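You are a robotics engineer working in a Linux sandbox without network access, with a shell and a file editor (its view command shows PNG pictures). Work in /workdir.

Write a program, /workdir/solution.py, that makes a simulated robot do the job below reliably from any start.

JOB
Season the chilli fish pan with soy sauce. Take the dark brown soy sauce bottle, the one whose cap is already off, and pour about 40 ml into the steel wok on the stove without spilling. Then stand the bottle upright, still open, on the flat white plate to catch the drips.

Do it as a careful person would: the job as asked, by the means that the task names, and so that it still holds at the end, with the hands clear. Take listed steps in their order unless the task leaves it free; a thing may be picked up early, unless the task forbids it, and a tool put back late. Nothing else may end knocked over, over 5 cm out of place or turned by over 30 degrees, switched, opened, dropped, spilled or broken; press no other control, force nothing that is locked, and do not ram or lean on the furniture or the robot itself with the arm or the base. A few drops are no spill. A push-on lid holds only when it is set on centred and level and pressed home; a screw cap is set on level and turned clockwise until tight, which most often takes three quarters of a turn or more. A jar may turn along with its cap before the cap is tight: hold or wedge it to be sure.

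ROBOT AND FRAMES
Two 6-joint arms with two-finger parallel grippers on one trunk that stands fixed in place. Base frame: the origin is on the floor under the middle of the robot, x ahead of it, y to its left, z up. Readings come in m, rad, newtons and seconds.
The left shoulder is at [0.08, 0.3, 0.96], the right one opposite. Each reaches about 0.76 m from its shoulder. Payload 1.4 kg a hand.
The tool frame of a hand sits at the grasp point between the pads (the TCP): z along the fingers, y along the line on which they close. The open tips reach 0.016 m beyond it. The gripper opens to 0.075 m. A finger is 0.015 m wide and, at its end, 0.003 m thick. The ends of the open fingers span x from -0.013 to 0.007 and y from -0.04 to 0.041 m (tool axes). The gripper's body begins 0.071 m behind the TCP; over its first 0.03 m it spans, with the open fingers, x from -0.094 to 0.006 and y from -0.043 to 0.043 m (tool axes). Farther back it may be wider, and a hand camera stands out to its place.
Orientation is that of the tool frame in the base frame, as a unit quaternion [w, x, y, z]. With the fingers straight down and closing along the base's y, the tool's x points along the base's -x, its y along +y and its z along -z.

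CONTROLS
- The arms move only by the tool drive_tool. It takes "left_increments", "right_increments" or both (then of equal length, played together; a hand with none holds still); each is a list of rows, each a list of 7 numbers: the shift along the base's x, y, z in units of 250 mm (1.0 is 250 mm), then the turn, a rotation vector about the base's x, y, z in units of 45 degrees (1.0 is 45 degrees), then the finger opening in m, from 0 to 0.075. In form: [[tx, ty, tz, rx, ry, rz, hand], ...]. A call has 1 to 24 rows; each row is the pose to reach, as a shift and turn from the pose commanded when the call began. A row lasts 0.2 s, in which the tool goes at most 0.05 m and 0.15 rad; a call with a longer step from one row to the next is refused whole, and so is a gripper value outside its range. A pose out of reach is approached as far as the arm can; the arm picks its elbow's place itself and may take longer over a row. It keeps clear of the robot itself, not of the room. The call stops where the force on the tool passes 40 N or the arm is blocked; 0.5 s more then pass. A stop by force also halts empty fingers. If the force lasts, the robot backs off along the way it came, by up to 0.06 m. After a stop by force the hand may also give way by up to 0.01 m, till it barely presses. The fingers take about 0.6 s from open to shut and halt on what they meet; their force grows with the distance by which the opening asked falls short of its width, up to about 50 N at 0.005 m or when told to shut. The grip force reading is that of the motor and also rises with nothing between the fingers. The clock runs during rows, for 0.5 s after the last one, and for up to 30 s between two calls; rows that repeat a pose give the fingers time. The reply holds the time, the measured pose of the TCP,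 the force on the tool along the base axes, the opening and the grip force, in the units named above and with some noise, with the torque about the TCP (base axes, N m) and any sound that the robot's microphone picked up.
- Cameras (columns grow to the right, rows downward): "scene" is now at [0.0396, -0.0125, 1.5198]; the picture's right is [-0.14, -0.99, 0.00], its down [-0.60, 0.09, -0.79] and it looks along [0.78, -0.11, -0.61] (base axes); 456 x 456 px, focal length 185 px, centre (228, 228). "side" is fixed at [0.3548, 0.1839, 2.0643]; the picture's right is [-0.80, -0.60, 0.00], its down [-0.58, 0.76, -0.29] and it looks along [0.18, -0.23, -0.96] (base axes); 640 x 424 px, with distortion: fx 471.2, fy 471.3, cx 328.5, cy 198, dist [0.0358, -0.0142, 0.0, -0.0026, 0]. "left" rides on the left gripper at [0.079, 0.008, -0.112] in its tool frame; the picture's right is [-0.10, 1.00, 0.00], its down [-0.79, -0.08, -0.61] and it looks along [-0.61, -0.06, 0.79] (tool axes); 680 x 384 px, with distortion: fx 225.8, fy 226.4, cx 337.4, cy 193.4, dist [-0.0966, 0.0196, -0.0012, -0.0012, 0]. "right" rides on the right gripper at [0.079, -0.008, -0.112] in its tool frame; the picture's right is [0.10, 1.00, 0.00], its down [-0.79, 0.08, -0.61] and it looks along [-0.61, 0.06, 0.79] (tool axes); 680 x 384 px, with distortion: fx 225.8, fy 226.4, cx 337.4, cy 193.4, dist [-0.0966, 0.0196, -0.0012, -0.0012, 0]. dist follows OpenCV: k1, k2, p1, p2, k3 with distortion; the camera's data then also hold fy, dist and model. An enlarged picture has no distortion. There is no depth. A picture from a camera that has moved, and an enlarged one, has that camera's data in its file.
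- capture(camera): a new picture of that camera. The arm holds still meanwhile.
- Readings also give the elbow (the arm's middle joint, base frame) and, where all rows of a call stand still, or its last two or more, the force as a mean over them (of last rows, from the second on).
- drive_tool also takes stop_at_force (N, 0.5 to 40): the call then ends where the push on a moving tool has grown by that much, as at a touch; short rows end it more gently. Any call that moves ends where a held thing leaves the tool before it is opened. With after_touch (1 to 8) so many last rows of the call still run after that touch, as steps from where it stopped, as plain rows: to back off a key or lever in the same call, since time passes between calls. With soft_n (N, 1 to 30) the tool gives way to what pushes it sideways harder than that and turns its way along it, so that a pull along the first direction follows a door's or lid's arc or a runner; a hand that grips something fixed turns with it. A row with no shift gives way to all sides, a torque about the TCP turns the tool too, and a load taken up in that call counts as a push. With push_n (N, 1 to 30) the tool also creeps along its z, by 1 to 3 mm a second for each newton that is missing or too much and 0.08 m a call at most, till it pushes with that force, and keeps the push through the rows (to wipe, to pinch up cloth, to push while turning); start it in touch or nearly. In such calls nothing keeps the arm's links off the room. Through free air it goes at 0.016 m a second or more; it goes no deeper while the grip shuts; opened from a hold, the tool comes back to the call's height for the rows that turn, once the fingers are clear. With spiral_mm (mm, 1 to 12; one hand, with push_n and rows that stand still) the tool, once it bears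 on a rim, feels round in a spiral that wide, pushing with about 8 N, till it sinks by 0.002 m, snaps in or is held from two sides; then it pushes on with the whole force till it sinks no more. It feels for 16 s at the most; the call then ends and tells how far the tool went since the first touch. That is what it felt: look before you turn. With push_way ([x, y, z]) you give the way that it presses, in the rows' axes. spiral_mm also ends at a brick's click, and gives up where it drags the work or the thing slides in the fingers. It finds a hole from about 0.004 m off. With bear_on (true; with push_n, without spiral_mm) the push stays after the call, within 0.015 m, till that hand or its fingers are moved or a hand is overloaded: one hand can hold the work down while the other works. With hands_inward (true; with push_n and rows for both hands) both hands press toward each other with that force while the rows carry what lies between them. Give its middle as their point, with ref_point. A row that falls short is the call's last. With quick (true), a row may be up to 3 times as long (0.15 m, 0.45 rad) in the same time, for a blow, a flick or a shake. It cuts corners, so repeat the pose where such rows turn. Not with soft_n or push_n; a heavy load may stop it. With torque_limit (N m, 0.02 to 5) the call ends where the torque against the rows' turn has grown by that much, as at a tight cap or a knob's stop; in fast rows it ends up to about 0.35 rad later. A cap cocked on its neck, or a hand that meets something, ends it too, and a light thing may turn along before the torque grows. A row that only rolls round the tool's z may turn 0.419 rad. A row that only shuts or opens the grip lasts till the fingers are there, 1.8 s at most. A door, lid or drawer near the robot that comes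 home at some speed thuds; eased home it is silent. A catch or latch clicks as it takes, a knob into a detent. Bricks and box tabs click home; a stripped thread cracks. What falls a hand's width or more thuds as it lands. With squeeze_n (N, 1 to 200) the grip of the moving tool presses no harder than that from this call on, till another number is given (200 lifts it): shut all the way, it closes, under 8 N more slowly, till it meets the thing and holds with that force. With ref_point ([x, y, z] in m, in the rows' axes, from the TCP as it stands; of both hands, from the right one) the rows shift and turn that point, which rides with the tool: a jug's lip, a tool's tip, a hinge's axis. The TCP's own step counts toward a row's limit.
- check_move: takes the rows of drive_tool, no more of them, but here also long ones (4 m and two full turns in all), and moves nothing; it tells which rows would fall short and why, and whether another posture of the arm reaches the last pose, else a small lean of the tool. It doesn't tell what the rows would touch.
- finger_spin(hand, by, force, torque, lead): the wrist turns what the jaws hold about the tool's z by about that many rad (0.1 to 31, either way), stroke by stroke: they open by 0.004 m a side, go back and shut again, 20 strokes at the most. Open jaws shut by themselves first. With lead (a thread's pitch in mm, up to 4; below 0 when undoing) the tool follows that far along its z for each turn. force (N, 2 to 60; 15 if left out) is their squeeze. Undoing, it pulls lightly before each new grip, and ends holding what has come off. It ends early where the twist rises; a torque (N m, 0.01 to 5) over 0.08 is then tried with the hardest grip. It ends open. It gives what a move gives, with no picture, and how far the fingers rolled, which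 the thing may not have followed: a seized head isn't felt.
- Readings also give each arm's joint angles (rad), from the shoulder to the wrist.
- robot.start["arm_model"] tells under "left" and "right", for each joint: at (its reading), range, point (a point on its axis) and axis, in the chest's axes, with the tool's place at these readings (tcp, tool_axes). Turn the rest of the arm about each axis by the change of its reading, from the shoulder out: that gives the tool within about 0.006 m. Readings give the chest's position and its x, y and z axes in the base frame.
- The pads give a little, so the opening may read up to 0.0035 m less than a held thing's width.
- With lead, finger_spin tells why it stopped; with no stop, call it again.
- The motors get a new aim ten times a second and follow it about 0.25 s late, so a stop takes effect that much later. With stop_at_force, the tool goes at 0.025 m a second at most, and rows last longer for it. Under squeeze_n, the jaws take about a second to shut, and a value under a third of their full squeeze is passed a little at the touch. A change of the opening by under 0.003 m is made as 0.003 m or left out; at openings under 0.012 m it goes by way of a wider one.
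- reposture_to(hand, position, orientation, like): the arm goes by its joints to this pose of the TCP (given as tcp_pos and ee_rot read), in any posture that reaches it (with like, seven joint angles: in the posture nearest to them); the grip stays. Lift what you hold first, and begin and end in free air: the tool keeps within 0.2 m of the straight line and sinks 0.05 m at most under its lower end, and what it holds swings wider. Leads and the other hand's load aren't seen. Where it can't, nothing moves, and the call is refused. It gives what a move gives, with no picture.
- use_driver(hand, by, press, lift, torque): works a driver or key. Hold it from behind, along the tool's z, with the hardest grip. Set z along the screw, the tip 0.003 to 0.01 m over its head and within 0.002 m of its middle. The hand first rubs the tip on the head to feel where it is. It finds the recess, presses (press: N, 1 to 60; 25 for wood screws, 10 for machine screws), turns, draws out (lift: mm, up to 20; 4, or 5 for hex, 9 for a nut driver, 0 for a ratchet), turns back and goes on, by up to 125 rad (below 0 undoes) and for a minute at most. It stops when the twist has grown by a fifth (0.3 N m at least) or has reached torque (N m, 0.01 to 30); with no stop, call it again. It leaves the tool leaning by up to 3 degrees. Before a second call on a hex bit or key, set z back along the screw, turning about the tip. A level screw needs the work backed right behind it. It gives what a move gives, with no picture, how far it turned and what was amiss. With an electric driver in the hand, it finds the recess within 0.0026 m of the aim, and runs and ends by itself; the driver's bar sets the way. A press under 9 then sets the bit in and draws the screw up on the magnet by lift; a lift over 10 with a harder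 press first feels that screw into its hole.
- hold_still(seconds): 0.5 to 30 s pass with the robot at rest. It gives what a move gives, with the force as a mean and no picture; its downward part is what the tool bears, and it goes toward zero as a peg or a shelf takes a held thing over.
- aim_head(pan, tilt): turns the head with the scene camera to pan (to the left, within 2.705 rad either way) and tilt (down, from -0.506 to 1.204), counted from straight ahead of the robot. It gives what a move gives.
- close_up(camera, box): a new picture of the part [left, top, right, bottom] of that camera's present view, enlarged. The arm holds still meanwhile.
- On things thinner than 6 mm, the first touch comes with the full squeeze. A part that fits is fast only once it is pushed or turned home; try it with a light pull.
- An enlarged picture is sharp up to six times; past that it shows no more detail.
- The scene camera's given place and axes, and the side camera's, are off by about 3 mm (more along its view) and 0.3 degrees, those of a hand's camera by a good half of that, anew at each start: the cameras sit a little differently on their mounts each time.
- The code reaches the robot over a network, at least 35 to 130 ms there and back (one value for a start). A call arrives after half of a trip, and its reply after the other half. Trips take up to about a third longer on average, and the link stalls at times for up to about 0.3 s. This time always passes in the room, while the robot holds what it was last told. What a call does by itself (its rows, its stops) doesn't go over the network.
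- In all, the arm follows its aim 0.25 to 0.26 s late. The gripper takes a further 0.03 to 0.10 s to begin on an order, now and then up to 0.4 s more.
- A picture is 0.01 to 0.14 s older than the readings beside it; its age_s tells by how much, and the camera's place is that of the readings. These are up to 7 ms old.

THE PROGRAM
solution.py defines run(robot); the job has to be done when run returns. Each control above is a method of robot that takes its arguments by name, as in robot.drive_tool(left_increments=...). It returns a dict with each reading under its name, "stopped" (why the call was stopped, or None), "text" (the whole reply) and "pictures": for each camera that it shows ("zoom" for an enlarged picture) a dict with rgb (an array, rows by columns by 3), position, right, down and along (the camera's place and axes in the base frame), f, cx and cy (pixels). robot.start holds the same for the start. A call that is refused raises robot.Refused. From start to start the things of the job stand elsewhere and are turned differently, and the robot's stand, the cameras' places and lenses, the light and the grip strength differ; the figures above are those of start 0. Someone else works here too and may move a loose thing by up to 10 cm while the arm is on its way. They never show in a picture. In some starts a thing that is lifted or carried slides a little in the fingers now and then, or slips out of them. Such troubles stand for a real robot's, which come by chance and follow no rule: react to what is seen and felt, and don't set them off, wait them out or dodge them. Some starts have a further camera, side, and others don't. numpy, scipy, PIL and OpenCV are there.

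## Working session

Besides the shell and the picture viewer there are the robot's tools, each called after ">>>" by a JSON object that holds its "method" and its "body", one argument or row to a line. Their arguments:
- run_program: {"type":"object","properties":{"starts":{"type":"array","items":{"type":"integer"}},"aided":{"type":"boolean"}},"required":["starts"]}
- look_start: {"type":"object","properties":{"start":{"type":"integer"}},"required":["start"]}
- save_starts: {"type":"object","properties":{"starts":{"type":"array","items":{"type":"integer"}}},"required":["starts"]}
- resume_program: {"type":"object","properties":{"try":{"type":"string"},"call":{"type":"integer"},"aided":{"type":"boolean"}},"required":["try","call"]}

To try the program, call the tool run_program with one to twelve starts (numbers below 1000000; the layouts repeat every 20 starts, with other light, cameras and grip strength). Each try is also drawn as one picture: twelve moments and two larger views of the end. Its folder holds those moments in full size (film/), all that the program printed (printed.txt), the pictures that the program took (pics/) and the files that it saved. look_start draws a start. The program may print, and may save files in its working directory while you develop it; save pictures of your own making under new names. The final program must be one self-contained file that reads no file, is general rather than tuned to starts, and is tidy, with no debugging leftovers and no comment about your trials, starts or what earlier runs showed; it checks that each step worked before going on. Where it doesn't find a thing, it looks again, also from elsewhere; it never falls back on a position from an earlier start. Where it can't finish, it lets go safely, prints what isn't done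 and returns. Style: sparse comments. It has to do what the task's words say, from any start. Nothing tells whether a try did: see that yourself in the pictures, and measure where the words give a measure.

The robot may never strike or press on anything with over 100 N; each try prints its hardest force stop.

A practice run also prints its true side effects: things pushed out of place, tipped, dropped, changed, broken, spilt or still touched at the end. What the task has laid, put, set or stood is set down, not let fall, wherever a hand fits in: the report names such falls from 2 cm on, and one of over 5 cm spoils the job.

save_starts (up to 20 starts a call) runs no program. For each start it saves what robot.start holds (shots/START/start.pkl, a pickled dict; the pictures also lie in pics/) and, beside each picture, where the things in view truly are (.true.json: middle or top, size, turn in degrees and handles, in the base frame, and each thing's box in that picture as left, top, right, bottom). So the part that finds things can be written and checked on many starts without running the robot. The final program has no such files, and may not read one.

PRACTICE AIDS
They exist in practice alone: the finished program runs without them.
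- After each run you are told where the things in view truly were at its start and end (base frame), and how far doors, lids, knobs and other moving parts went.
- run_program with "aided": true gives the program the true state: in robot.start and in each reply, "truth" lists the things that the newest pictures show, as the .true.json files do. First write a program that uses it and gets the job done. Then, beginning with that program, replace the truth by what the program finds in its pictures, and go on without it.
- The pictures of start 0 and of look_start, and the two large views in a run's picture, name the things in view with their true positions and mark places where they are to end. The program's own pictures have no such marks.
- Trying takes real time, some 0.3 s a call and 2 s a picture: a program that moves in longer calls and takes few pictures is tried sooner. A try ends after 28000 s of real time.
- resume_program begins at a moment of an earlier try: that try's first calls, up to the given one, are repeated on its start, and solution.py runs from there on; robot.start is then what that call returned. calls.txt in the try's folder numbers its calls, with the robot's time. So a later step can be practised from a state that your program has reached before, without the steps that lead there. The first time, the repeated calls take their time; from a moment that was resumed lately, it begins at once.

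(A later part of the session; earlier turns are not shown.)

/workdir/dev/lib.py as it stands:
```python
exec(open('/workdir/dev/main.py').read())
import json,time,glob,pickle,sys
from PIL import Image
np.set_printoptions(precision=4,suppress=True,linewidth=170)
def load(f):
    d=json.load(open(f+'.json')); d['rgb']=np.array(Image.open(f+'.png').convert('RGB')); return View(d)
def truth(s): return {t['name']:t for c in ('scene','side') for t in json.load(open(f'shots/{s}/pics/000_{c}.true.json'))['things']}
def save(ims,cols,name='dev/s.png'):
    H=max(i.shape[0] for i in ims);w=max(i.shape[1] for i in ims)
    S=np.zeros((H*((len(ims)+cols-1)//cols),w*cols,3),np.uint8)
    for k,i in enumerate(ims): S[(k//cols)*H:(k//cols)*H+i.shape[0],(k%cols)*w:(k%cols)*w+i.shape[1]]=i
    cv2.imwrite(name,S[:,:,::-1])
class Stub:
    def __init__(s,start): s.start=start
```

>>> {"method": "run_program", "body": {
  "starts": [60,120,0,20,40,2,22,19],
  "aided": true
}}

```text
start 60: the program ran to its end; ended at 167 s after 193 calls; force stops 0; side effects: none; picture: runs/025_start60/film.png
truly, at the start (base frame, m): soy sauce bottle middle [0.402, 0.114, 0.994], turned -46.0 degrees; steel kadai middle [0.722, -0.11, 1.076], turned -89.0 degrees; serving plate middle [0.65, 0.15, 0.92], turned -90.0 degrees; back left burner knob middle [0.572, -0.255, 0.954], turned to 0.0 degrees (shut 0.0, open 170.0); back right burner knob middle [0.572, -0.388, 0.954], turned to 0.0 degrees (shut 0.0, open 170.0); front left burner knob middle [0.572, -0.122, 0.954], turned to 0.0 degrees (shut 0.0, open 170.0); bottle cap middle [0.55, 0.45, 0.918], turned -90.0 degrees; front right burner knob middle [0.572, -0.521, 0.954], turned to 0.0 degrees (shut 0.0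, open 170.0); igniter button middle [0.59, -0.057, 0.951], slid to -0.0 (shut 0.0, open 0.006); top drawer unit drawer middle [0.612, 0.385, 0.779], slid to 0.0 (shut 0.0, open 0.475); pan support middle [0.717, -0.425, 1.012], turned -41.0 degrees; small burner head middle [0.717, -0.425, 1.008], turned -40.0 degrees; steel skimmer middle [0.658, -0.165, 1.103], turned -142.0 degrees; tablespoon middle [0.53, 0.65, 0.919], turned -90.0 degrees; pan support middle [0.722, -0.11, 1.012], turned -43.0 degrees; second drawer unit drawer middle [0.612, 0.385, 0.635], slid to 0.0 (shut 0.0, open 0.475)
truly, at the end (base frame, m): soy sauce bottle middle [0.656, 0.147, 1.0], turned -33.0 degrees; steel kadai middle [0.722, -0.11, 1.076], turned -89.0 degrees; serving plate middle [0.65, 0.15, 0.92], turned -90.0 degrees; back left burner knob middle [0.572, -0.255, 0.954], turned to 0.0 degrees (shut 0.0, open 170.0); back right burner knob middle [0.572, -0.388, 0.954], turned to 0.0 degrees (shut 0.0, open 170.0); front left burner knob middle [0.572, -0.122, 0.954], turned to 0.0 degrees (shut 0.0, open 170.0); front right burner knob middle [0.572, -0.521, 0.954], turned to 0.0 degrees (shut 0.0, open 170.0); igniter button middle [0.59, -0.057, 0.951], slid to -0.0 (shut 0.0, open 0.006); pan support middle [0.717, -0.425, 1.012], turned -41.0 degrees; small burner head middle [0.717, -0.425, 1.008], turned -40.0 degrees; steel skimmer middle [0.658, -0.165, 1.103], turned -142.0 degrees; pan support middle [0.722, -0.11, 1.012], turned -43.0 degrees; large burner head middle [0.722, -0.11, 1.008], turned -15.0 degrees; bottle cap middle [0.55, 0.45, 0.918], turned -90.0 degrees
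truly, parts that move: back left burner knob turns from 0 (shut) to 170 (open) degrees: 0 at the start, 0 to 0 on the way, 0 at the end; back right burner knob turns from 0 (shut) to 170 (open) degrees: 0 at the start, 0 to 0 on the way, 0 at the end; front left burner knob turns from 0 (shut) to 170 (open) degrees: 0 at the start, 0 to 0 on the way, 0 at the end; front right burner knob turns from 0 (shut) to 170 (open) degrees: 0 at the start, 0 to 0 on the way, 0 at the end; igniter button slides from 0 (shut) to 6 (open) mm: -0 at the start, -0 to -0 on the way, -0 at the end; top drawer unit drawer slides from 0 (shut) to 475 (open) mm: 0 at the start, 0 to 0 on the way, 0 at the end; second drawer unit drawer slides from 0 (shut) to 475 (open) mm: 0 at the start, 0 to 0 on the way, 0 at the end
The bottle slid in the fingers; taking it anew.
Poured 43 of 118 ml.
Done: the bottle stands open on the plate.

start 120: the program ran to its end; ended at 165 s after 198 calls; force stops 0; side effects: none; picture: runs/025_start120/film.png
truly, at the start (base frame, m): soy sauce bottle middle [0.402, 0.114, 0.994], turned -46.0 degrees; steel kadai middle [0.722, -0.11, 1.076], turned -89.0 degrees; serving plate middle [0.65, 0.15, 0.92], turned -90.0 degrees; back left burner knob middle [0.572, -0.255, 0.954], turned to 0.0 degrees (shut 0.0, open 170.0); back right burner knob middle [0.572, -0.388, 0.954], turned to 0.0 degrees (shut 0.0, open 170.0); front left burner knob middle [0.572, -0.122, 0.954], turned to 0.0 degrees (shut 0.0, open 170.0); bottle cap middle [0.55, 0.45, 0.918], turned -90.0 degrees; front right burner knob middle [0.572, -0.521, 0.954], turned to 0.0 degrees (shut 0.0, open 170.0); igniter button middle [0.59, -0.057, 0.951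], slid to -0.0 (shut 0.0, open 0.006); top drawer unit drawer middle [0.612, 0.385, 0.779], slid to 0.0 (shut 0.0, open 0.475); pan support middle [0.717, -0.425, 1.012], turned -41.0 degrees; small burner head middle [0.717, -0.425, 1.008], turned -40.0 degrees; steel skimmer middle [0.658, -0.165, 1.103], turned -142.0 degrees; tablespoon middle [0.53, 0.65, 0.919], turned -90.0 degrees; pan support middle [0.722, -0.11, 1.012], turned -43.0 degrees; second drawer unit drawer middle [0.612, 0.385, 0.635], slid to 0.0 (shut 0.0, open 0.475)
truly, at the end (base frame, m): soy sauce bottle middle [0.648, 0.15, 1.0], turned -26.0 degrees; steel kadai middle [0.722, -0.11, 1.076], turned -89.0 degrees; serving plate middle [0.65, 0.15, 0.92], turned -90.0 degrees; back left burner knob middle [0.572, -0.255, 0.954], turned to 0.0 degrees (shut 0.0, open 170.0); back right burner knob middle [0.572, -0.388, 0.954], turned to 0.0 degrees (shut 0.0, open 170.0); front left burner knob middle [0.572, -0.122, 0.954], turned to 0.0 degrees (shut 0.0, open 170.0); front right burner knob middle [0.572, -0.521, 0.954], turned to 0.0 degrees (shut 0.0, open 170.0); igniter button middle [0.59, -0.057, 0.951], slid to -0.0 (shut 0.0, open 0.006); pan support middle [0.717, -0.425, 1.012], turned -41.0 degrees; small burner head middle [0.717, -0.425, 1.008], turned -40.0 degrees; steel skimmer middle [0.658, -0.165, 1.103], turned -142.0 degrees; pan support middle [0.722, -0.11, 1.012], turned -43.0 degrees; large burner head middle [0.722, -0.11, 1.008], turned -15.0 degrees; bottle cap middle [0.55, 0.45, 0.918], turned -90.0 degrees
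truly, parts that move: back left burner knob turns from 0 (shut) to 170 (open) degrees: 0 at the start, 0 to 0 on the way, 0 at the end; back right burner knob turns from 0 (shut) to 170 (open) degrees: 0 at the start, 0 to 0 on the way, 0 at the end; front left burner knob turns from 0 (shut) to 170 (open) degrees: 0 at the start, 0 to 0 on the way, 0 at the end; front right burner knob turns from 0 (shut) to 170 (open) degrees: 0 at the start, 0 to 0 on the way, 0 at the end; igniter button slides from 0 (shut) to 6 (open) mm: -0 at the start, -0 to -0 on the way, -0 at the end; top drawer unit drawer slides from 0 (shut) to 475 (open) mm: 0 at the start, 0 to 0 on the way, 0 at the end; second drawer unit drawer slides from 0 (shut) to 475 (open) mm: 0 at the start, 0 to 0 on the way, 0 at the end
The bottle slid in the fingers; taking it anew.
The bottle slid in the fingers; taking it anew.
Poured 40 of 105 ml.
Done: the bottle stands open on the plate.

start 0: the program ran to its end; ended at 161 s after 191 calls; force stops 0; side effects: spilled 14 ml or g; something was spilt; picture: runs/025_start0/film.png
truly, at the start (base frame, m): soy sauce bottle middle [0.402, 0.114, 0.994], turned -46.0 degrees; steel kadai middle [0.722, -0.11, 1.076], turned -89.0 degrees; serving plate middle [0.65, 0.15, 0.92], turned -90.0 degrees; back left burner knob middle [0.572, -0.255, 0.954], turned to 0.0 degrees (shut 0.0, open 170.0); back right burner knob middle [0.572, -0.388, 0.954], turned to 0.0 degrees (shut 0.0, open 170.0); front left burner knob middle [0.572, -0.122, 0.954], turned to 0.0 degrees (shut 0.0, open 170.0); bottle cap middle [0.55, 0.45, 0.918], turned -90.0 degrees; front right burner knob middle [0.572, -0.521, 0.954], turned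 to 0.0 degrees (shut 0.0, open 170.0); igniter button middle [0.59, -0.057, 0.951], slid to -0.0 (shut 0.0, open 0.006); top drawer unit drawer middle [0.612, 0.385, 0.779], slid to 0.0 (shut 0.0, open 0.475); pan support middle [0.717, -0.425, 1.012], turned -41.0 degrees; small burner head middle [0.717, -0.425, 1.008], turned -40.0 degrees; steel skimmer middle [0.658, -0.165, 1.103], turned -142.0 degrees; tablespoon middle [0.53, 0.65, 0.919], turned -90.0 degrees; pan support middle [0.722, -0.11, 1.012], turned -43.0 degrees; second drawer unit drawer middle [0.612, 0.385, 0.635], slid to 0.0 (shut 0.0, open 0.475)
truly, at the end (base frame, m): soy sauce bottle middle [0.654, 0.15, 1.0], turned -33.0 degrees; steel kadai middle [0.722, -0.11, 1.076], turned -89.0 degrees; serving plate middle [0.65, 0.15, 0.92], turned -90.0 degrees; back left burner knob middle [0.572, -0.255, 0.954], turned to 0.0 degrees (shut 0.0, open 170.0); back right burner knob middle [0.572, -0.388, 0.954], turned to 0.0 degrees (shut 0.0, open 170.0); front left burner knob middle [0.572, -0.122, 0.954], turned to 0.0 degrees (shut 0.0, open 170.0); front right burner knob middle [0.572, -0.521, 0.954], turned to 0.0 degrees (shut 0.0, open 170.0); igniter button middle [0.59, -0.057, 0.951], slid to -0.0 (shut 0.0, open 0.006); pan support middle [0.717, -0.425, 1.012], turned -41.0 degrees; small burner head middle [0.717, -0.425, 1.008], turned -40.0 degrees; steel skimmer middle [0.658, -0.165, 1.103], turned -142.0 degrees; pan support middle [0.722, -0.11, 1.012], turned -43.0 degrees; large burner head middle [0.722, -0.11, 1.008], turned -15.0 degrees; bottle cap middle [0.55, 0.45, 0.918], turned -90.0 degrees
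truly, parts that move: back left burner knob turns from 0 (shut) to 170 (open) degrees: 0 at the start, 0 to 0 on the way, 0 at the end; back right burner knob turns from 0 (shut) to 170 (open) degrees: 0 at the start, 0 to 0 on the way, 0 at the end; front left burner knob turns from 0 (shut) to 170 (open) degrees: 0 at the start, 0 to 0 on the way, 0 at the end; front right burner knob turns from 0 (shut) to 170 (open) degrees: 0 at the start, 0 to 0 on the way, 0 at the end; igniter button slides from 0 (shut) to 6 (open) mm: -0 at the start, -0 to -0 on the way, -0 at the end; top drawer unit drawer slides from 0 (shut) to 475 (open) mm: 0 at the start, 0 to 0 on the way, 0 at the end; second drawer unit drawer slides from 0 (shut) to 475 (open) mm: 0 at the start, 0 to 0 on the way, 0 at the end
The bottle slid in the fingers; taking it anew.
Poured 38 of 116 ml.
Done: the bottle stands open on the plate.

start 20: the program ran to its end; ended at 147 s after 190 calls; force stops 0; side effects: none; picture: runs/025_start20/film.png
truly, at the start (base frame, m): soy sauce bottle middle [0.402, 0.114, 0.994], turned -46.0 degrees; steel kadai middle [0.722, -0.11, 1.076], turned -89.0 degrees; serving plate middle [0.65, 0.15, 0.92], turned -90.0 degrees; back left burner knob middle [0.572, -0.255, 0.954], turned to 0.0 degrees (shut 0.0, open 170.0); back right burner knob middle [0.572, -0.388, 0.954], turned to 0.0 degrees (shut 0.0, open 170.0); front left burner knob middle [0.572, -0.122, 0.954], turned to 0.0 degrees (shut 0.0, open 170.0); bottle cap middle [0.55, 0.45, 0.918], turned -90.0 degrees; front right burner knob middle [0.572, -0.521, 0.954], turned to 0.0 degrees (shut 0.0, open 170.0); igniter button middle [0.59, -0.057, 0.951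], slid to -0.0 (shut 0.0, open 0.006); top drawer unit drawer middle [0.612, 0.385, 0.779], slid to 0.0 (shut 0.0, open 0.475); pan support middle [0.717, -0.425, 1.012], turned -41.0 degrees; small burner head middle [0.717, -0.425, 1.008], turned -40.0 degrees; steel skimmer middle [0.658, -0.165, 1.103], turned -142.0 degrees; tablespoon middle [0.53, 0.65, 0.919], turned -90.0 degrees; pan support middle [0.722, -0.11, 1.012], turned -43.0 degrees; second drawer unit drawer middle [0.612, 0.385, 0.635], slid to 0.0 (shut 0.0, open 0.475)
truly, at the end (base frame, m): soy sauce bottle middle [0.651, 0.148, 1.0], turned -31.0 degrees; steel kadai middle [0.722, -0.11, 1.076], turned -89.0 degrees; serving plate middle [0.65, 0.15, 0.92], turned -90.0 degrees; back left burner knob middle [0.572, -0.255, 0.954], turned to 0.0 degrees (shut 0.0, open 170.0); back right burner knob middle [0.572, -0.388, 0.954], turned to 0.0 degrees (shut 0.0, open 170.0); front left burner knob middle [0.572, -0.122, 0.954], turned to 0.0 degrees (shut 0.0, open 170.0); front right burner knob middle [0.572, -0.521, 0.954], turned to 0.0 degrees (shut 0.0, open 170.0); igniter button middle [0.59, -0.057, 0.951], slid to -0.0 (shut 0.0, open 0.006); pan support middle [0.717, -0.425, 1.012], turned -41.0 degrees; small burner head middle [0.717, -0.425, 1.008], turned -40.0 degrees; steel skimmer middle [0.658, -0.165, 1.103], turned -142.0 degrees; pan support middle [0.722, -0.11, 1.012], turned -43.0 degrees; large burner head middle [0.722, -0.11, 1.008], turned -15.0 degrees; bottle cap middle [0.55, 0.45, 0.918], turned -90.0 degrees
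truly, parts that move: back left burner knob turns from 0 (shut) to 170 (open) degrees: 0 at the start, 0 to 0 on the way, 0 at the end; back right burner knob turns from 0 (shut) to 170 (open) degrees: 0 at the start, 0 to 0 on the way, 0 at the end; front left burner knob turns from 0 (shut) to 170 (open) degrees: 0 at the start, 0 to 0 on the way, 0 at the end; front right burner knob turns from 0 (shut) to 170 (open) degrees: 0 at the start, 0 to 0 on the way, 0 at the end; igniter button slides from 0 (shut) to 6 (open) mm: -0 at the start, -0 to -0 on the way, -0 at the end; top drawer unit drawer slides from 0 (shut) to 475 (open) mm: 0 at the start, 0 to 0 on the way, 0 at the end; second drawer unit drawer slides from 0 (shut) to 475 (open) mm: 0 at the start, 0 to 0 on the way, 0 at the end
Poured 40 of 104 ml.
Done: the bottle stands open on the plate.

start 40: the program ran to its end; ended at 125 s after 152 calls; force stops 0; side effects: none; picture: runs/025_start40/film.png
truly, at the start (base frame, m): soy sauce bottle middle [0.402, 0.114, 0.994], turned -46.0 degrees; steel kadai middle [0.722, -0.11, 1.076], turned -89.0 degrees; serving plate middle [0.65, 0.15, 0.92], turned -90.0 degrees; back left burner knob middle [0.572, -0.255, 0.954], turned to 0.0 degrees (shut 0.0, open 170.0); back right burner knob middle [0.572, -0.388, 0.954], turned to 0.0 degrees (shut 0.0, open 170.0); front left burner knob middle [0.572, -0.122, 0.954], turned to 0.0 degrees (shut 0.0, open 170.0); bottle cap middle [0.55, 0.45, 0.918], turned -90.0 degrees; front right burner knob middle [0.572, -0.521, 0.954], turned to 0.0 degrees (shut 0.0, open 170.0); igniter button middle [0.59, -0.057, 0.951], slid to -0.0 (shut 0.0, open 0.006); top drawer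 unit drawer middle [0.612, 0.385, 0.779], slid to 0.0 (shut 0.0, open 0.475); pan support middle [0.717, -0.425, 1.012], turned -41.0 degrees; small burner head middle [0.717, -0.425, 1.008], turned -40.0 degrees; steel skimmer middle [0.658, -0.165, 1.103], turned -142.0 degrees; tablespoon middle [0.53, 0.65, 0.919], turned -90.0 degrees; pan support middle [0.722, -0.11, 1.012], turned -43.0 degrees; second drawer unit drawer middle [0.612, 0.385, 0.635], slid to 0.0 (shut 0.0, open 0.475)
truly, at the end (base frame, m): soy sauce bottle middle [0.654, 0.147, 1.0], turned -31.0 degrees; steel kadai middle [0.722, -0.11, 1.076], turned -89.0 degrees; serving plate middle [0.65, 0.15, 0.92], turned -90.0 degrees; back left burner knob middle [0.572, -0.255, 0.954], turned to 0.0 degrees (shut 0.0, open 170.0); back right burner knob middle [0.572, -0.388, 0.954], turned to 0.0 degrees (shut 0.0, open 170.0); front left burner knob middle [0.572, -0.122, 0.954], turned to 0.0 degrees (shut 0.0, open 170.0); front right burner knob middle [0.572, -0.521, 0.954], turned to 0.0 degrees (shut 0.0, open 170.0); igniter button middle [0.59, -0.057, 0.951], slid to -0.0 (shut 0.0, open 0.006); pan support middle [0.717, -0.425, 1.012], turned -41.0 degrees; small burner head middle [0.717, -0.425, 1.008], turned -40.0 degrees; steel skimmer middle [0.658, -0.165, 1.103], turned -142.0 degrees; pan support middle [0.722, -0.11, 1.012], turned -43.0 degrees; large burner head middle [0.722, -0.11, 1.008], turned -15.0 degrees; bottle cap middle [0.55, 0.45, 0.918], turned -90.0 degrees
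truly, parts that move: back left burner knob turns from 0 (shut) to 170 (open) degrees: 0 at the start, 0 to 0 on the way, 0 at the end; back right burner knob turns from 0 (shut) to 170 (open) degrees: 0 at the start, 0 to 0 on the way, 0 at the end; front left burner knob turns from 0 (shut) to 170 (open) degrees: 0 at the start, 0 to 0 on the way, 0 at the end; front right burner knob turns from 0 (shut) to 170 (open) degrees: 0 at the start, 0 to 0 on the way, 0 at the end; igniter button slides from 0 (shut) to 6 (open) mm: -0 at the start, -0 to -0 on the way, -0 at the end; top drawer unit drawer slides from 0 (shut) to 475 (open) mm: 0 at the start, 0 to 0 on the way, 0 at the end; second drawer unit drawer slides from 0 (shut) to 475 (open) mm: 0 at the start, 0 to 0 on the way, 0 at the end
Poured 40 of 105 ml.
Done: the bottle stands open on the plate.

start 2: the program ran to its end; ended at 60 s after 49 calls; force stops 0; side effects: none; picture: runs/025_start2/film.png
truly, at the start (base frame, m): soy sauce bottle middle [0.406, 0.158, 0.994], turned 43.0 degrees; steel kadai middle [0.672, -0.16, 1.076], turned -89.0 degrees; serving plate middle [0.58, 0.139, 0.92], turned -171.0 degrees; back left burner knob middle [0.522, -0.305, 0.954], turned to 0.0 degrees (shut 0.0, open 170.0); front left burner knob middle [0.522, -0.172, 0.954], turned to 0.0 degrees (shut 0.0, open 170.0); back right burner knob middle [0.522, -0.438, 0.954], turned to 0.0 degrees (shut 0.0, open 170.0); tablespoon middle [0.48, 0.6, 0.919], turned -90.0 degrees; bottle cap middle [0.5, 0.4, 0.918], turned -90.0 degrees; igniter button middle [0.54, -0.107, 0.951], slid to -0.0 (shut 0.0, open 0.006); front right burner knob middle [0.522, -0.571, 0.954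], turned to 0.0 degrees (shut 0.0, open 170.0); steel skimmer middle [0.608, -0.215, 1.103], turned -142.0 degrees; pan support middle [0.672, -0.16, 1.012], turned -43.0 degrees; large burner head middle [0.672, -0.16, 1.008], turned -15.0 degrees; pan support middle [0.667, -0.475, 1.012], turned -41.0 degrees; small burner head middle [0.667, -0.475, 1.008], turned -40.0 degrees; top drawer unit drawer middle [0.562, 0.335, 0.779], slid to 0.0 (shut 0.0, open 0.475)
truly, at the end (base frame, m): soy sauce bottle middle [0.408, 0.159, 0.994], turned 50.0 degrees; steel kadai middle [0.672, -0.16, 1.076], turned -89.0 degrees; serving plate middle [0.58, 0.139, 0.92], turned -171.0 degrees; back left burner knob middle [0.522, -0.305, 0.954], turned to 0.0 degrees (shut 0.0, open 170.0); front left burner knob middle [0.522, -0.172, 0.954], turned to 0.0 degrees (shut 0.0, open 170.0); back right burner knob middle [0.522, -0.438, 0.954], turned to 0.0 degrees (shut 0.0, open 170.0); igniter button middle [0.54, -0.107, 0.951], slid to -0.0 (shut 0.0, open 0.006); front right burner knob middle [0.522, -0.571, 0.954], turned to 0.0 degrees (shut 0.0, open 170.0); steel skimmer middle [0.608, -0.215, 1.103], turned -142.0 degrees; pan support middle [0.672, -0.16, 1.012], turned -43.0 degrees; large burner head middle [0.672, -0.16, 1.008], turned -15.0 degrees; pan support middle [0.667, -0.475, 1.012], turned -41.0 degrees; small burner head middle [0.667, -0.475, 1.008], turned -40.0 degrees
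truly, parts that move: back left burner knob turns from 0 (shut) to 170 (open) degrees: 0 at the start, 0 to 0 on the way, 0 at the end; front left burner knob turns from 0 (shut) to 170 (open) degrees: 0 at the start, 0 to 0 on the way, 0 at the end; back right burner knob turns from 0 (shut) to 170 (open) degrees: 0 at the start, 0 to 0 on the way, 0 at the end; igniter button slides from 0 (shut) to 6 (open) mm: -0 at the start, -0 to -0 on the way, -0 at the end; front right burner knob turns from 0 (shut) to 170 (open) degrees: 0 at the start, 0 to 0 on the way, 0 at the end; top drawer unit drawer slides from 0 (shut) to 475 (open) mm: 0 at the start, 0 to 0 on the way, 0 at the end
Not done: the arm doesn't reach over the wok. Poured 0 of 40 ml; the bottle is not on the plate.

start 22: the program ran to its end; ended at 137 s after 157 calls; force stops 0; side effects: none; picture: runs/025_start22/film.png
truly, at the start (base frame, m): soy sauce bottle middle [0.406, 0.158, 0.994], turned 43.0 degrees; steel kadai middle [0.672, -0.16, 1.076], turned -89.0 degrees; serving plate middle [0.58, 0.139, 0.92], turned -171.0 degrees; back left burner knob middle [0.522, -0.305, 0.954], turned to 0.0 degrees (shut 0.0, open 170.0); front left burner knob middle [0.522, -0.172, 0.954], turned to 0.0 degrees (shut 0.0, open 170.0); back right burner knob middle [0.522, -0.438, 0.954], turned to 0.0 degrees (shut 0.0, open 170.0); tablespoon middle [0.48, 0.6, 0.919], turned -90.0 degrees; bottle cap middle [0.5, 0.4, 0.918], turned -90.0 degrees; igniter button middle [0.54, -0.107, 0.951], slid to -0.0 (shut 0.0, open 0.006); front right burner knob middle [0.522, -0.571, 0.954], turned to 0.0 degrees (shut 0.0, open 170.0); steel skimmer middle [0.608,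 -0.215, 1.103], turned -142.0 degrees; pan support middle [0.672, -0.16, 1.012], turned -43.0 degrees; large burner head middle [0.672, -0.16, 1.008], turned -15.0 degrees; pan support middle [0.667, -0.475, 1.012], turned -41.0 degrees; small burner head middle [0.667, -0.475, 1.008], turned -40.0 degrees; top drawer unit drawer middle [0.562, 0.335, 0.779], slid to 0.0 (shut 0.0, open 0.475)
truly, at the end (base frame, m): soy sauce bottle middle [0.579, 0.139, 1.0], turned 53.0 degrees; steel kadai middle [0.672, -0.16, 1.076], turned -89.0 degrees; serving plate middle [0.58, 0.139, 0.92], turned -171.0 degrees; back left burner knob middle [0.522, -0.305, 0.954], turned to 0.0 degrees (shut 0.0, open 170.0); front left burner knob middle [0.522, -0.172, 0.954], turned to 0.0 degrees (shut 0.0, open 170.0); back right burner knob middle [0.522, -0.438, 0.954], turned to 0.0 degrees (shut 0.0, open 170.0); igniter button middle [0.54, -0.107, 0.951], slid to -0.0 (shut 0.0, open 0.006); front right burner knob middle [0.522, -0.571, 0.954], turned to 0.0 degrees (shut 0.0, open 170.0); steel skimmer middle [0.608, -0.215, 1.103], turned -142.0 degrees; pan support middle [0.672, -0.16, 1.012], turned -43.0 degrees; large burner head middle [0.672, -0.16, 1.008], turned -15.0 degrees; pan support middle [0.667, -0.475, 1.012], turned -41.0 degrees; small burner head middle [0.667, -0.475, 1.008], turned -40.0 degrees
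truly, parts that move: back left burner knob turns from 0 (shut) to 170 (open) degrees: 0 at the start, 0 to 0 on the way, 0 at the end; front left burner knob turns from 0 (shut) to 170 (open) degrees: 0 at the start, 0 to 0 on the way, 0 at the end; back right burner knob turns from 0 (shut) to 170 (open) degrees: 0 at the start, 0 to 0 on the way, 0 at the end; igniter button slides from 0 (shut) to 6 (open) mm: -0 at the start, -0 to -0 on the way, -0 at the end; front right burner knob turns from 0 (shut) to 170 (open) degrees: 0 at the start, 0 to 0 on the way, 0 at the end; top drawer unit drawer slides from 0 (shut) to 475 (open) mm: 0 at the start, 0 to 0 on the way, 0 at the end
Poured 38 of 116 ml.
Done: the bottle stands open on the plate.

start 19: the program ran to its end; ended at 130 s after 159 calls; force stops 0; side effects: none; picture: runs/025_start19/film.png
truly, at the start (base frame, m): soy sauce bottle middle [0.386, 0.163, 0.994], turned 139.0 degrees; steel kadai middle [0.672, -0.11, 1.076], turned -89.0 degrees; serving plate middle [0.581, 0.212, 0.92], turned 93.0 degrees; back left burner knob middle [0.522, -0.255, 0.954], turned to 0.0 degrees (shut 0.0, open 170.0); back right burner knob middle [0.522, -0.388, 0.954], turned to 0.0 degrees (shut 0.0, open 170.0); bottle cap middle [0.5, 0.45, 0.918], turned -90.0 degrees; front left burner knob middle [0.522, -0.122, 0.954], turned to 0.0 degrees (shut 0.0, open 170.0); tablespoon middle [0.48, 0.65, 0.919], turned -90.0 degrees; front right burner knob middle [0.522, -0.521, 0.954], turned to 0.0 degrees (shut 0.0, open 170.0); igniter button middle [0.54, -0.057, 0.951], slid to -0.0 (shut 0.0, open 0.006); pan support middle [0.667, -0.425, 1.012], turned -41.0 degrees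; small burner head middle [0.667, -0.425, 1.008], turned -40.0 degrees; steel skimmer middle [0.608, -0.165, 1.103], turned -142.0 degrees; top drawer unit drawer middle [0.562, 0.385, 0.779], slid to 0.0 (shut 0.0, open 0.475); pan support middle [0.672, -0.11, 1.012], turned -43.0 degrees; large burner head middle [0.672, -0.11, 1.008], turned -15.0 degrees
truly, at the end (base frame, m): soy sauce bottle middle [0.583, 0.211, 1.0], turned 155.0 degrees; steel kadai middle [0.672, -0.11, 1.076], turned -89.0 degrees; serving plate middle [0.581, 0.212, 0.92], turned 93.0 degrees; back left burner knob middle [0.522, -0.255, 0.954], turned to 0.0 degrees (shut 0.0, open 170.0); back right burner knob middle [0.522, -0.388, 0.954], turned to 0.0 degrees (shut 0.0, open 170.0); front left burner knob middle [0.522, -0.122, 0.954], turned to 0.0 degrees (shut 0.0, open 170.0); front right burner knob middle [0.522, -0.521, 0.954], turned to 0.0 degrees (shut 0.0, open 170.0); igniter button middle [0.54, -0.057, 0.951], slid to -0.0 (shut 0.0, open 0.006); bottle cap middle [0.5, 0.45, 0.918], turned -90.0 degrees; pan support middle [0.667, -0.425, 1.012], turned -41.0 degrees; small burner head middle [0.667, -0.425, 1.008], turned -40.0 degrees; steel skimmer middle [0.608, -0.165, 1.103], turned -142.0 degrees; pan support middle [0.672, -0.11, 1.012], turned -43.0 degrees; large burner head middle [0.672, -0.11, 1.008], turned -15.0 degrees
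truly, parts that move: back left burner knob turns from 0 (shut) to 170 (open) degrees: 0 at the start, 0 to 0 on the way, 0 at the end; back right burner knob turns from 0 (shut) to 170 (open) degrees: 0 at the start, 0 to 0 on the way, 0 at the end; front left burner knob turns from 0 (shut) to 170 (open) degrees: 0 at the start, 0 to 0 on the way, 0 at the end; front right burner knob turns from 0 (shut) to 170 (open) degrees: 0 at the start, 0 to 0 on the way, 0 at the end; igniter button slides from 0 (shut) to 6 (open) mm: -0 at the start, -0 to -0 on the way, -0 at the end; top drawer unit drawer slides from 0 (shut) to 475 (open) mm: 0 at the start, 0 to 0 on the way, 0 at the end
Poured 42 of 89 ml.
Done: the bottle stands open on the plate.
```

```bash
cd /workdir && python dev/t41.py 025_start60 025_start120 025_start0 025_start20 025_start40 025_start22 025_start19; python dev/trace.py 025_start0 45 150 | cut -c1-150
```

```text
025_start60 25 gap 22 grasp tcp [ 9.  4. -8.] tcp [10.  3. 63.] bottle [-10.  -1.   0.] t1 tcp [22.  5. 63.] after [4. 1. 0.]
025_start60 true off, est off, z, elbow [ 114.  108. 1203.  606.] max [115. 109.]
025_start120 25 gap 24 grasp tcp [-1.  1. -8.] tcp [ 1.  2. 75.] bottle [3. 1. 0.] t1 tcp [12.  1. 75.] after [17.  0.  0.]
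025_start120 52 gap 0 grasp tcp [ -0.   2. -11.] tcp [  5.   2. 112.] bottle [17. -1.  0.] t0 tcp [14. -1. -8.] after [17. -1.  0.]
025_start120 true off, est off, z, elbow [ 112.  114. 1212.  572.] max [114. 115.]
025_start0 25 gap 24 grasp tcp [ 5.  5. -8.] tcp [ 6.  5. 71.] bottle [-1. -2.  0.] t1 tcp [16.  5. 71.] after [12. -1.  0.]
025_start0 true off, est off, z, elbow [ 128.  127. 1214.  668.] max [130. 128.]
025_start20 true off, est off, z, elbow [ 119.  119. 1212.  616.] max [121. 121.]
025_start40 true off, est off, z, elbow [ 112.  106. 1208.  546.] max [116. 110.]
025_start22 true off, est off, z, elbow [ 118.  119. 1210.  579.] max [119. 120.]
025_start19 true off, est off, z, elbow [  87.   89. 1222.  552.] max [88. 91.]
45 t40.4 pick_up.come_over.line n2 d[  4  -1 -48] p[ 354  147 1120] Fz-0.3 g75.0 
   46 find_bottle [array([0.417, 0.113, 0.91 ]), array([-0.003, -0.001,  1.   ])]
47 t42.9 pick_up.close_in.line n7 d[  -3    0 -104] p[ 349  149 1015] Fz2.0 g75.0 
49 t44.1 pick_up.close_in.line n3 d[ 40 -21 -16] p[386 130 992] Fz-0.8 g75.0 
51 t45.4 pick_up.close_in.line n3 d[ 35 -16  -7] p[420 110 987] Fz-0.3 g75.0 
53 t47.3 pick_up.grasp.fingers n5 d[0 0 0] p[421 110 987] Fz0.2 g48.4 
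55 t50.1 <module>.pick_up.line n11 d[ -2   0 139] p[ 419  110 1116] foot z1039.3 tilt 2.2 Fz-4.0 g48.4 
   56 true-est [-6. -3. -0.] tilt 3 2.2
57 t56.2 pour.reach_over_wok n24 d[255 -46  99] p[ 689   59 1211] foot z1178.9 tilt 64.4 Fz-7.9 g47.3 
58 t57.8 pour.reach_over_wok n5 d[  7 -24  -9] p[ 696   34 1205] foot z1178.2 tilt 69.2 Fz-3.6 g47.3 
   60 fit_disc [array([ 0.729, -0.102,  1.116]), np.float64(0.508)]
   61 true-est [-12.   3.  -5.] tilt 71 69.2
62 t62.1 pour.reach_over_wok n8 d[-4 -1 -2] p[ 698   30 1187] foot z1162.2 tilt 71.1 Fz-3.0 g47.3 
64 t64.6 reach_over_wok.settle_at.turn_joints n3 d[-3  2  9] p[ 696   30 1191] foot z1166.4 tilt 71.1 Fz0.2 g47.3 
66 t67.0 reach_over_wok.settle_at.turn_joints n2 d[-2  2  7] p[ 694   32 1199] foot z1174.2 tilt 71.0 Fz-4.4 g47.3 
   68 fit_disc [array([ 0.728, -0.104,  1.116]), np.float64(0.5)]
   69 true-est [-6. -3. -3.] tilt 72 71.0
  72 t69.9 tilt 71.0 (72) ml None pour
73 t71.0 dose.tilt_to.turn_joints n2 d[0 1 2] p[ 692   34 1205] foot z1182.3 tilt 72.6 Fz-4.8 g47.3 
  76 t72.3 tilt 72.6 (73) ml None pour
77 t73.6 dose.tilt_to.turn_joints n2 d[0 1 2] p[ 692   33 1207] foot z1187.0 tilt 74.9 Fz-1.1 g47.3 
  80 t75.0 tilt 74.9 (76) ml 117.5 pour
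81 t76.1 dose.tilt_to.turn_joints n2 d[0 1 2] p[ 693   34 1208] foot z1191.1 tilt 77.0 Fz-6.8 g47.3 
  84 t77.5 tilt 77.0 (78) ml 116.6 pour
  88 t80.5 tilt 77.0 (78) ml 115.0 dose
  92 t83.2 tilt 77.7 (79) ml 115.6 dose
  96 t85.9 tilt 78.9 (80) ml 117.7 dose
  100 t88.8 tilt 79.9 (81) ml 115.7 dose
  105 t92.5 tilt 82.1 (83) ml 110.4 dose
  108 t93.8 tilt 82.1 (83) ml 110.4 dose
  112 t96.3 tilt 82.8 (84) ml 107.6 dose
  116 t98.8 tilt 83.7 (85) ml 102.3 dose
  119 t100.1 tilt 83.7 (85) ml 99.9 dose
  123 t102.6 tilt 84.4 (85) ml 95.7 dose
  126 t103.9 tilt 84.4 (85) ml 93.3 dose
  130 t106.4 tilt 85.2 (86) ml 87.9 dose
  133 t107.7 tilt 85.2 (86) ml 85.5 dose
  136 t109.0 tilt 85.2 (86) ml 84.3 dose
  140 t111.3 tilt 85.6 (86) ml 84.2 dose
  144 t113.6 tilt 85.9 (87) ml 77.9 dose
145 t114.7 pour.dose.turn_joints n2 d[ 0  0 -3] p[ 693   35 1218] foot z1210.5 tilt 83.5 Fz2.1 g47.3 
  149 t117.2 tilt 82.8 (84) ml 77.9 dose
offset [-0.2  0.1  0.7  4.3  0.3 -0.3] [19.  3. -3.]
```

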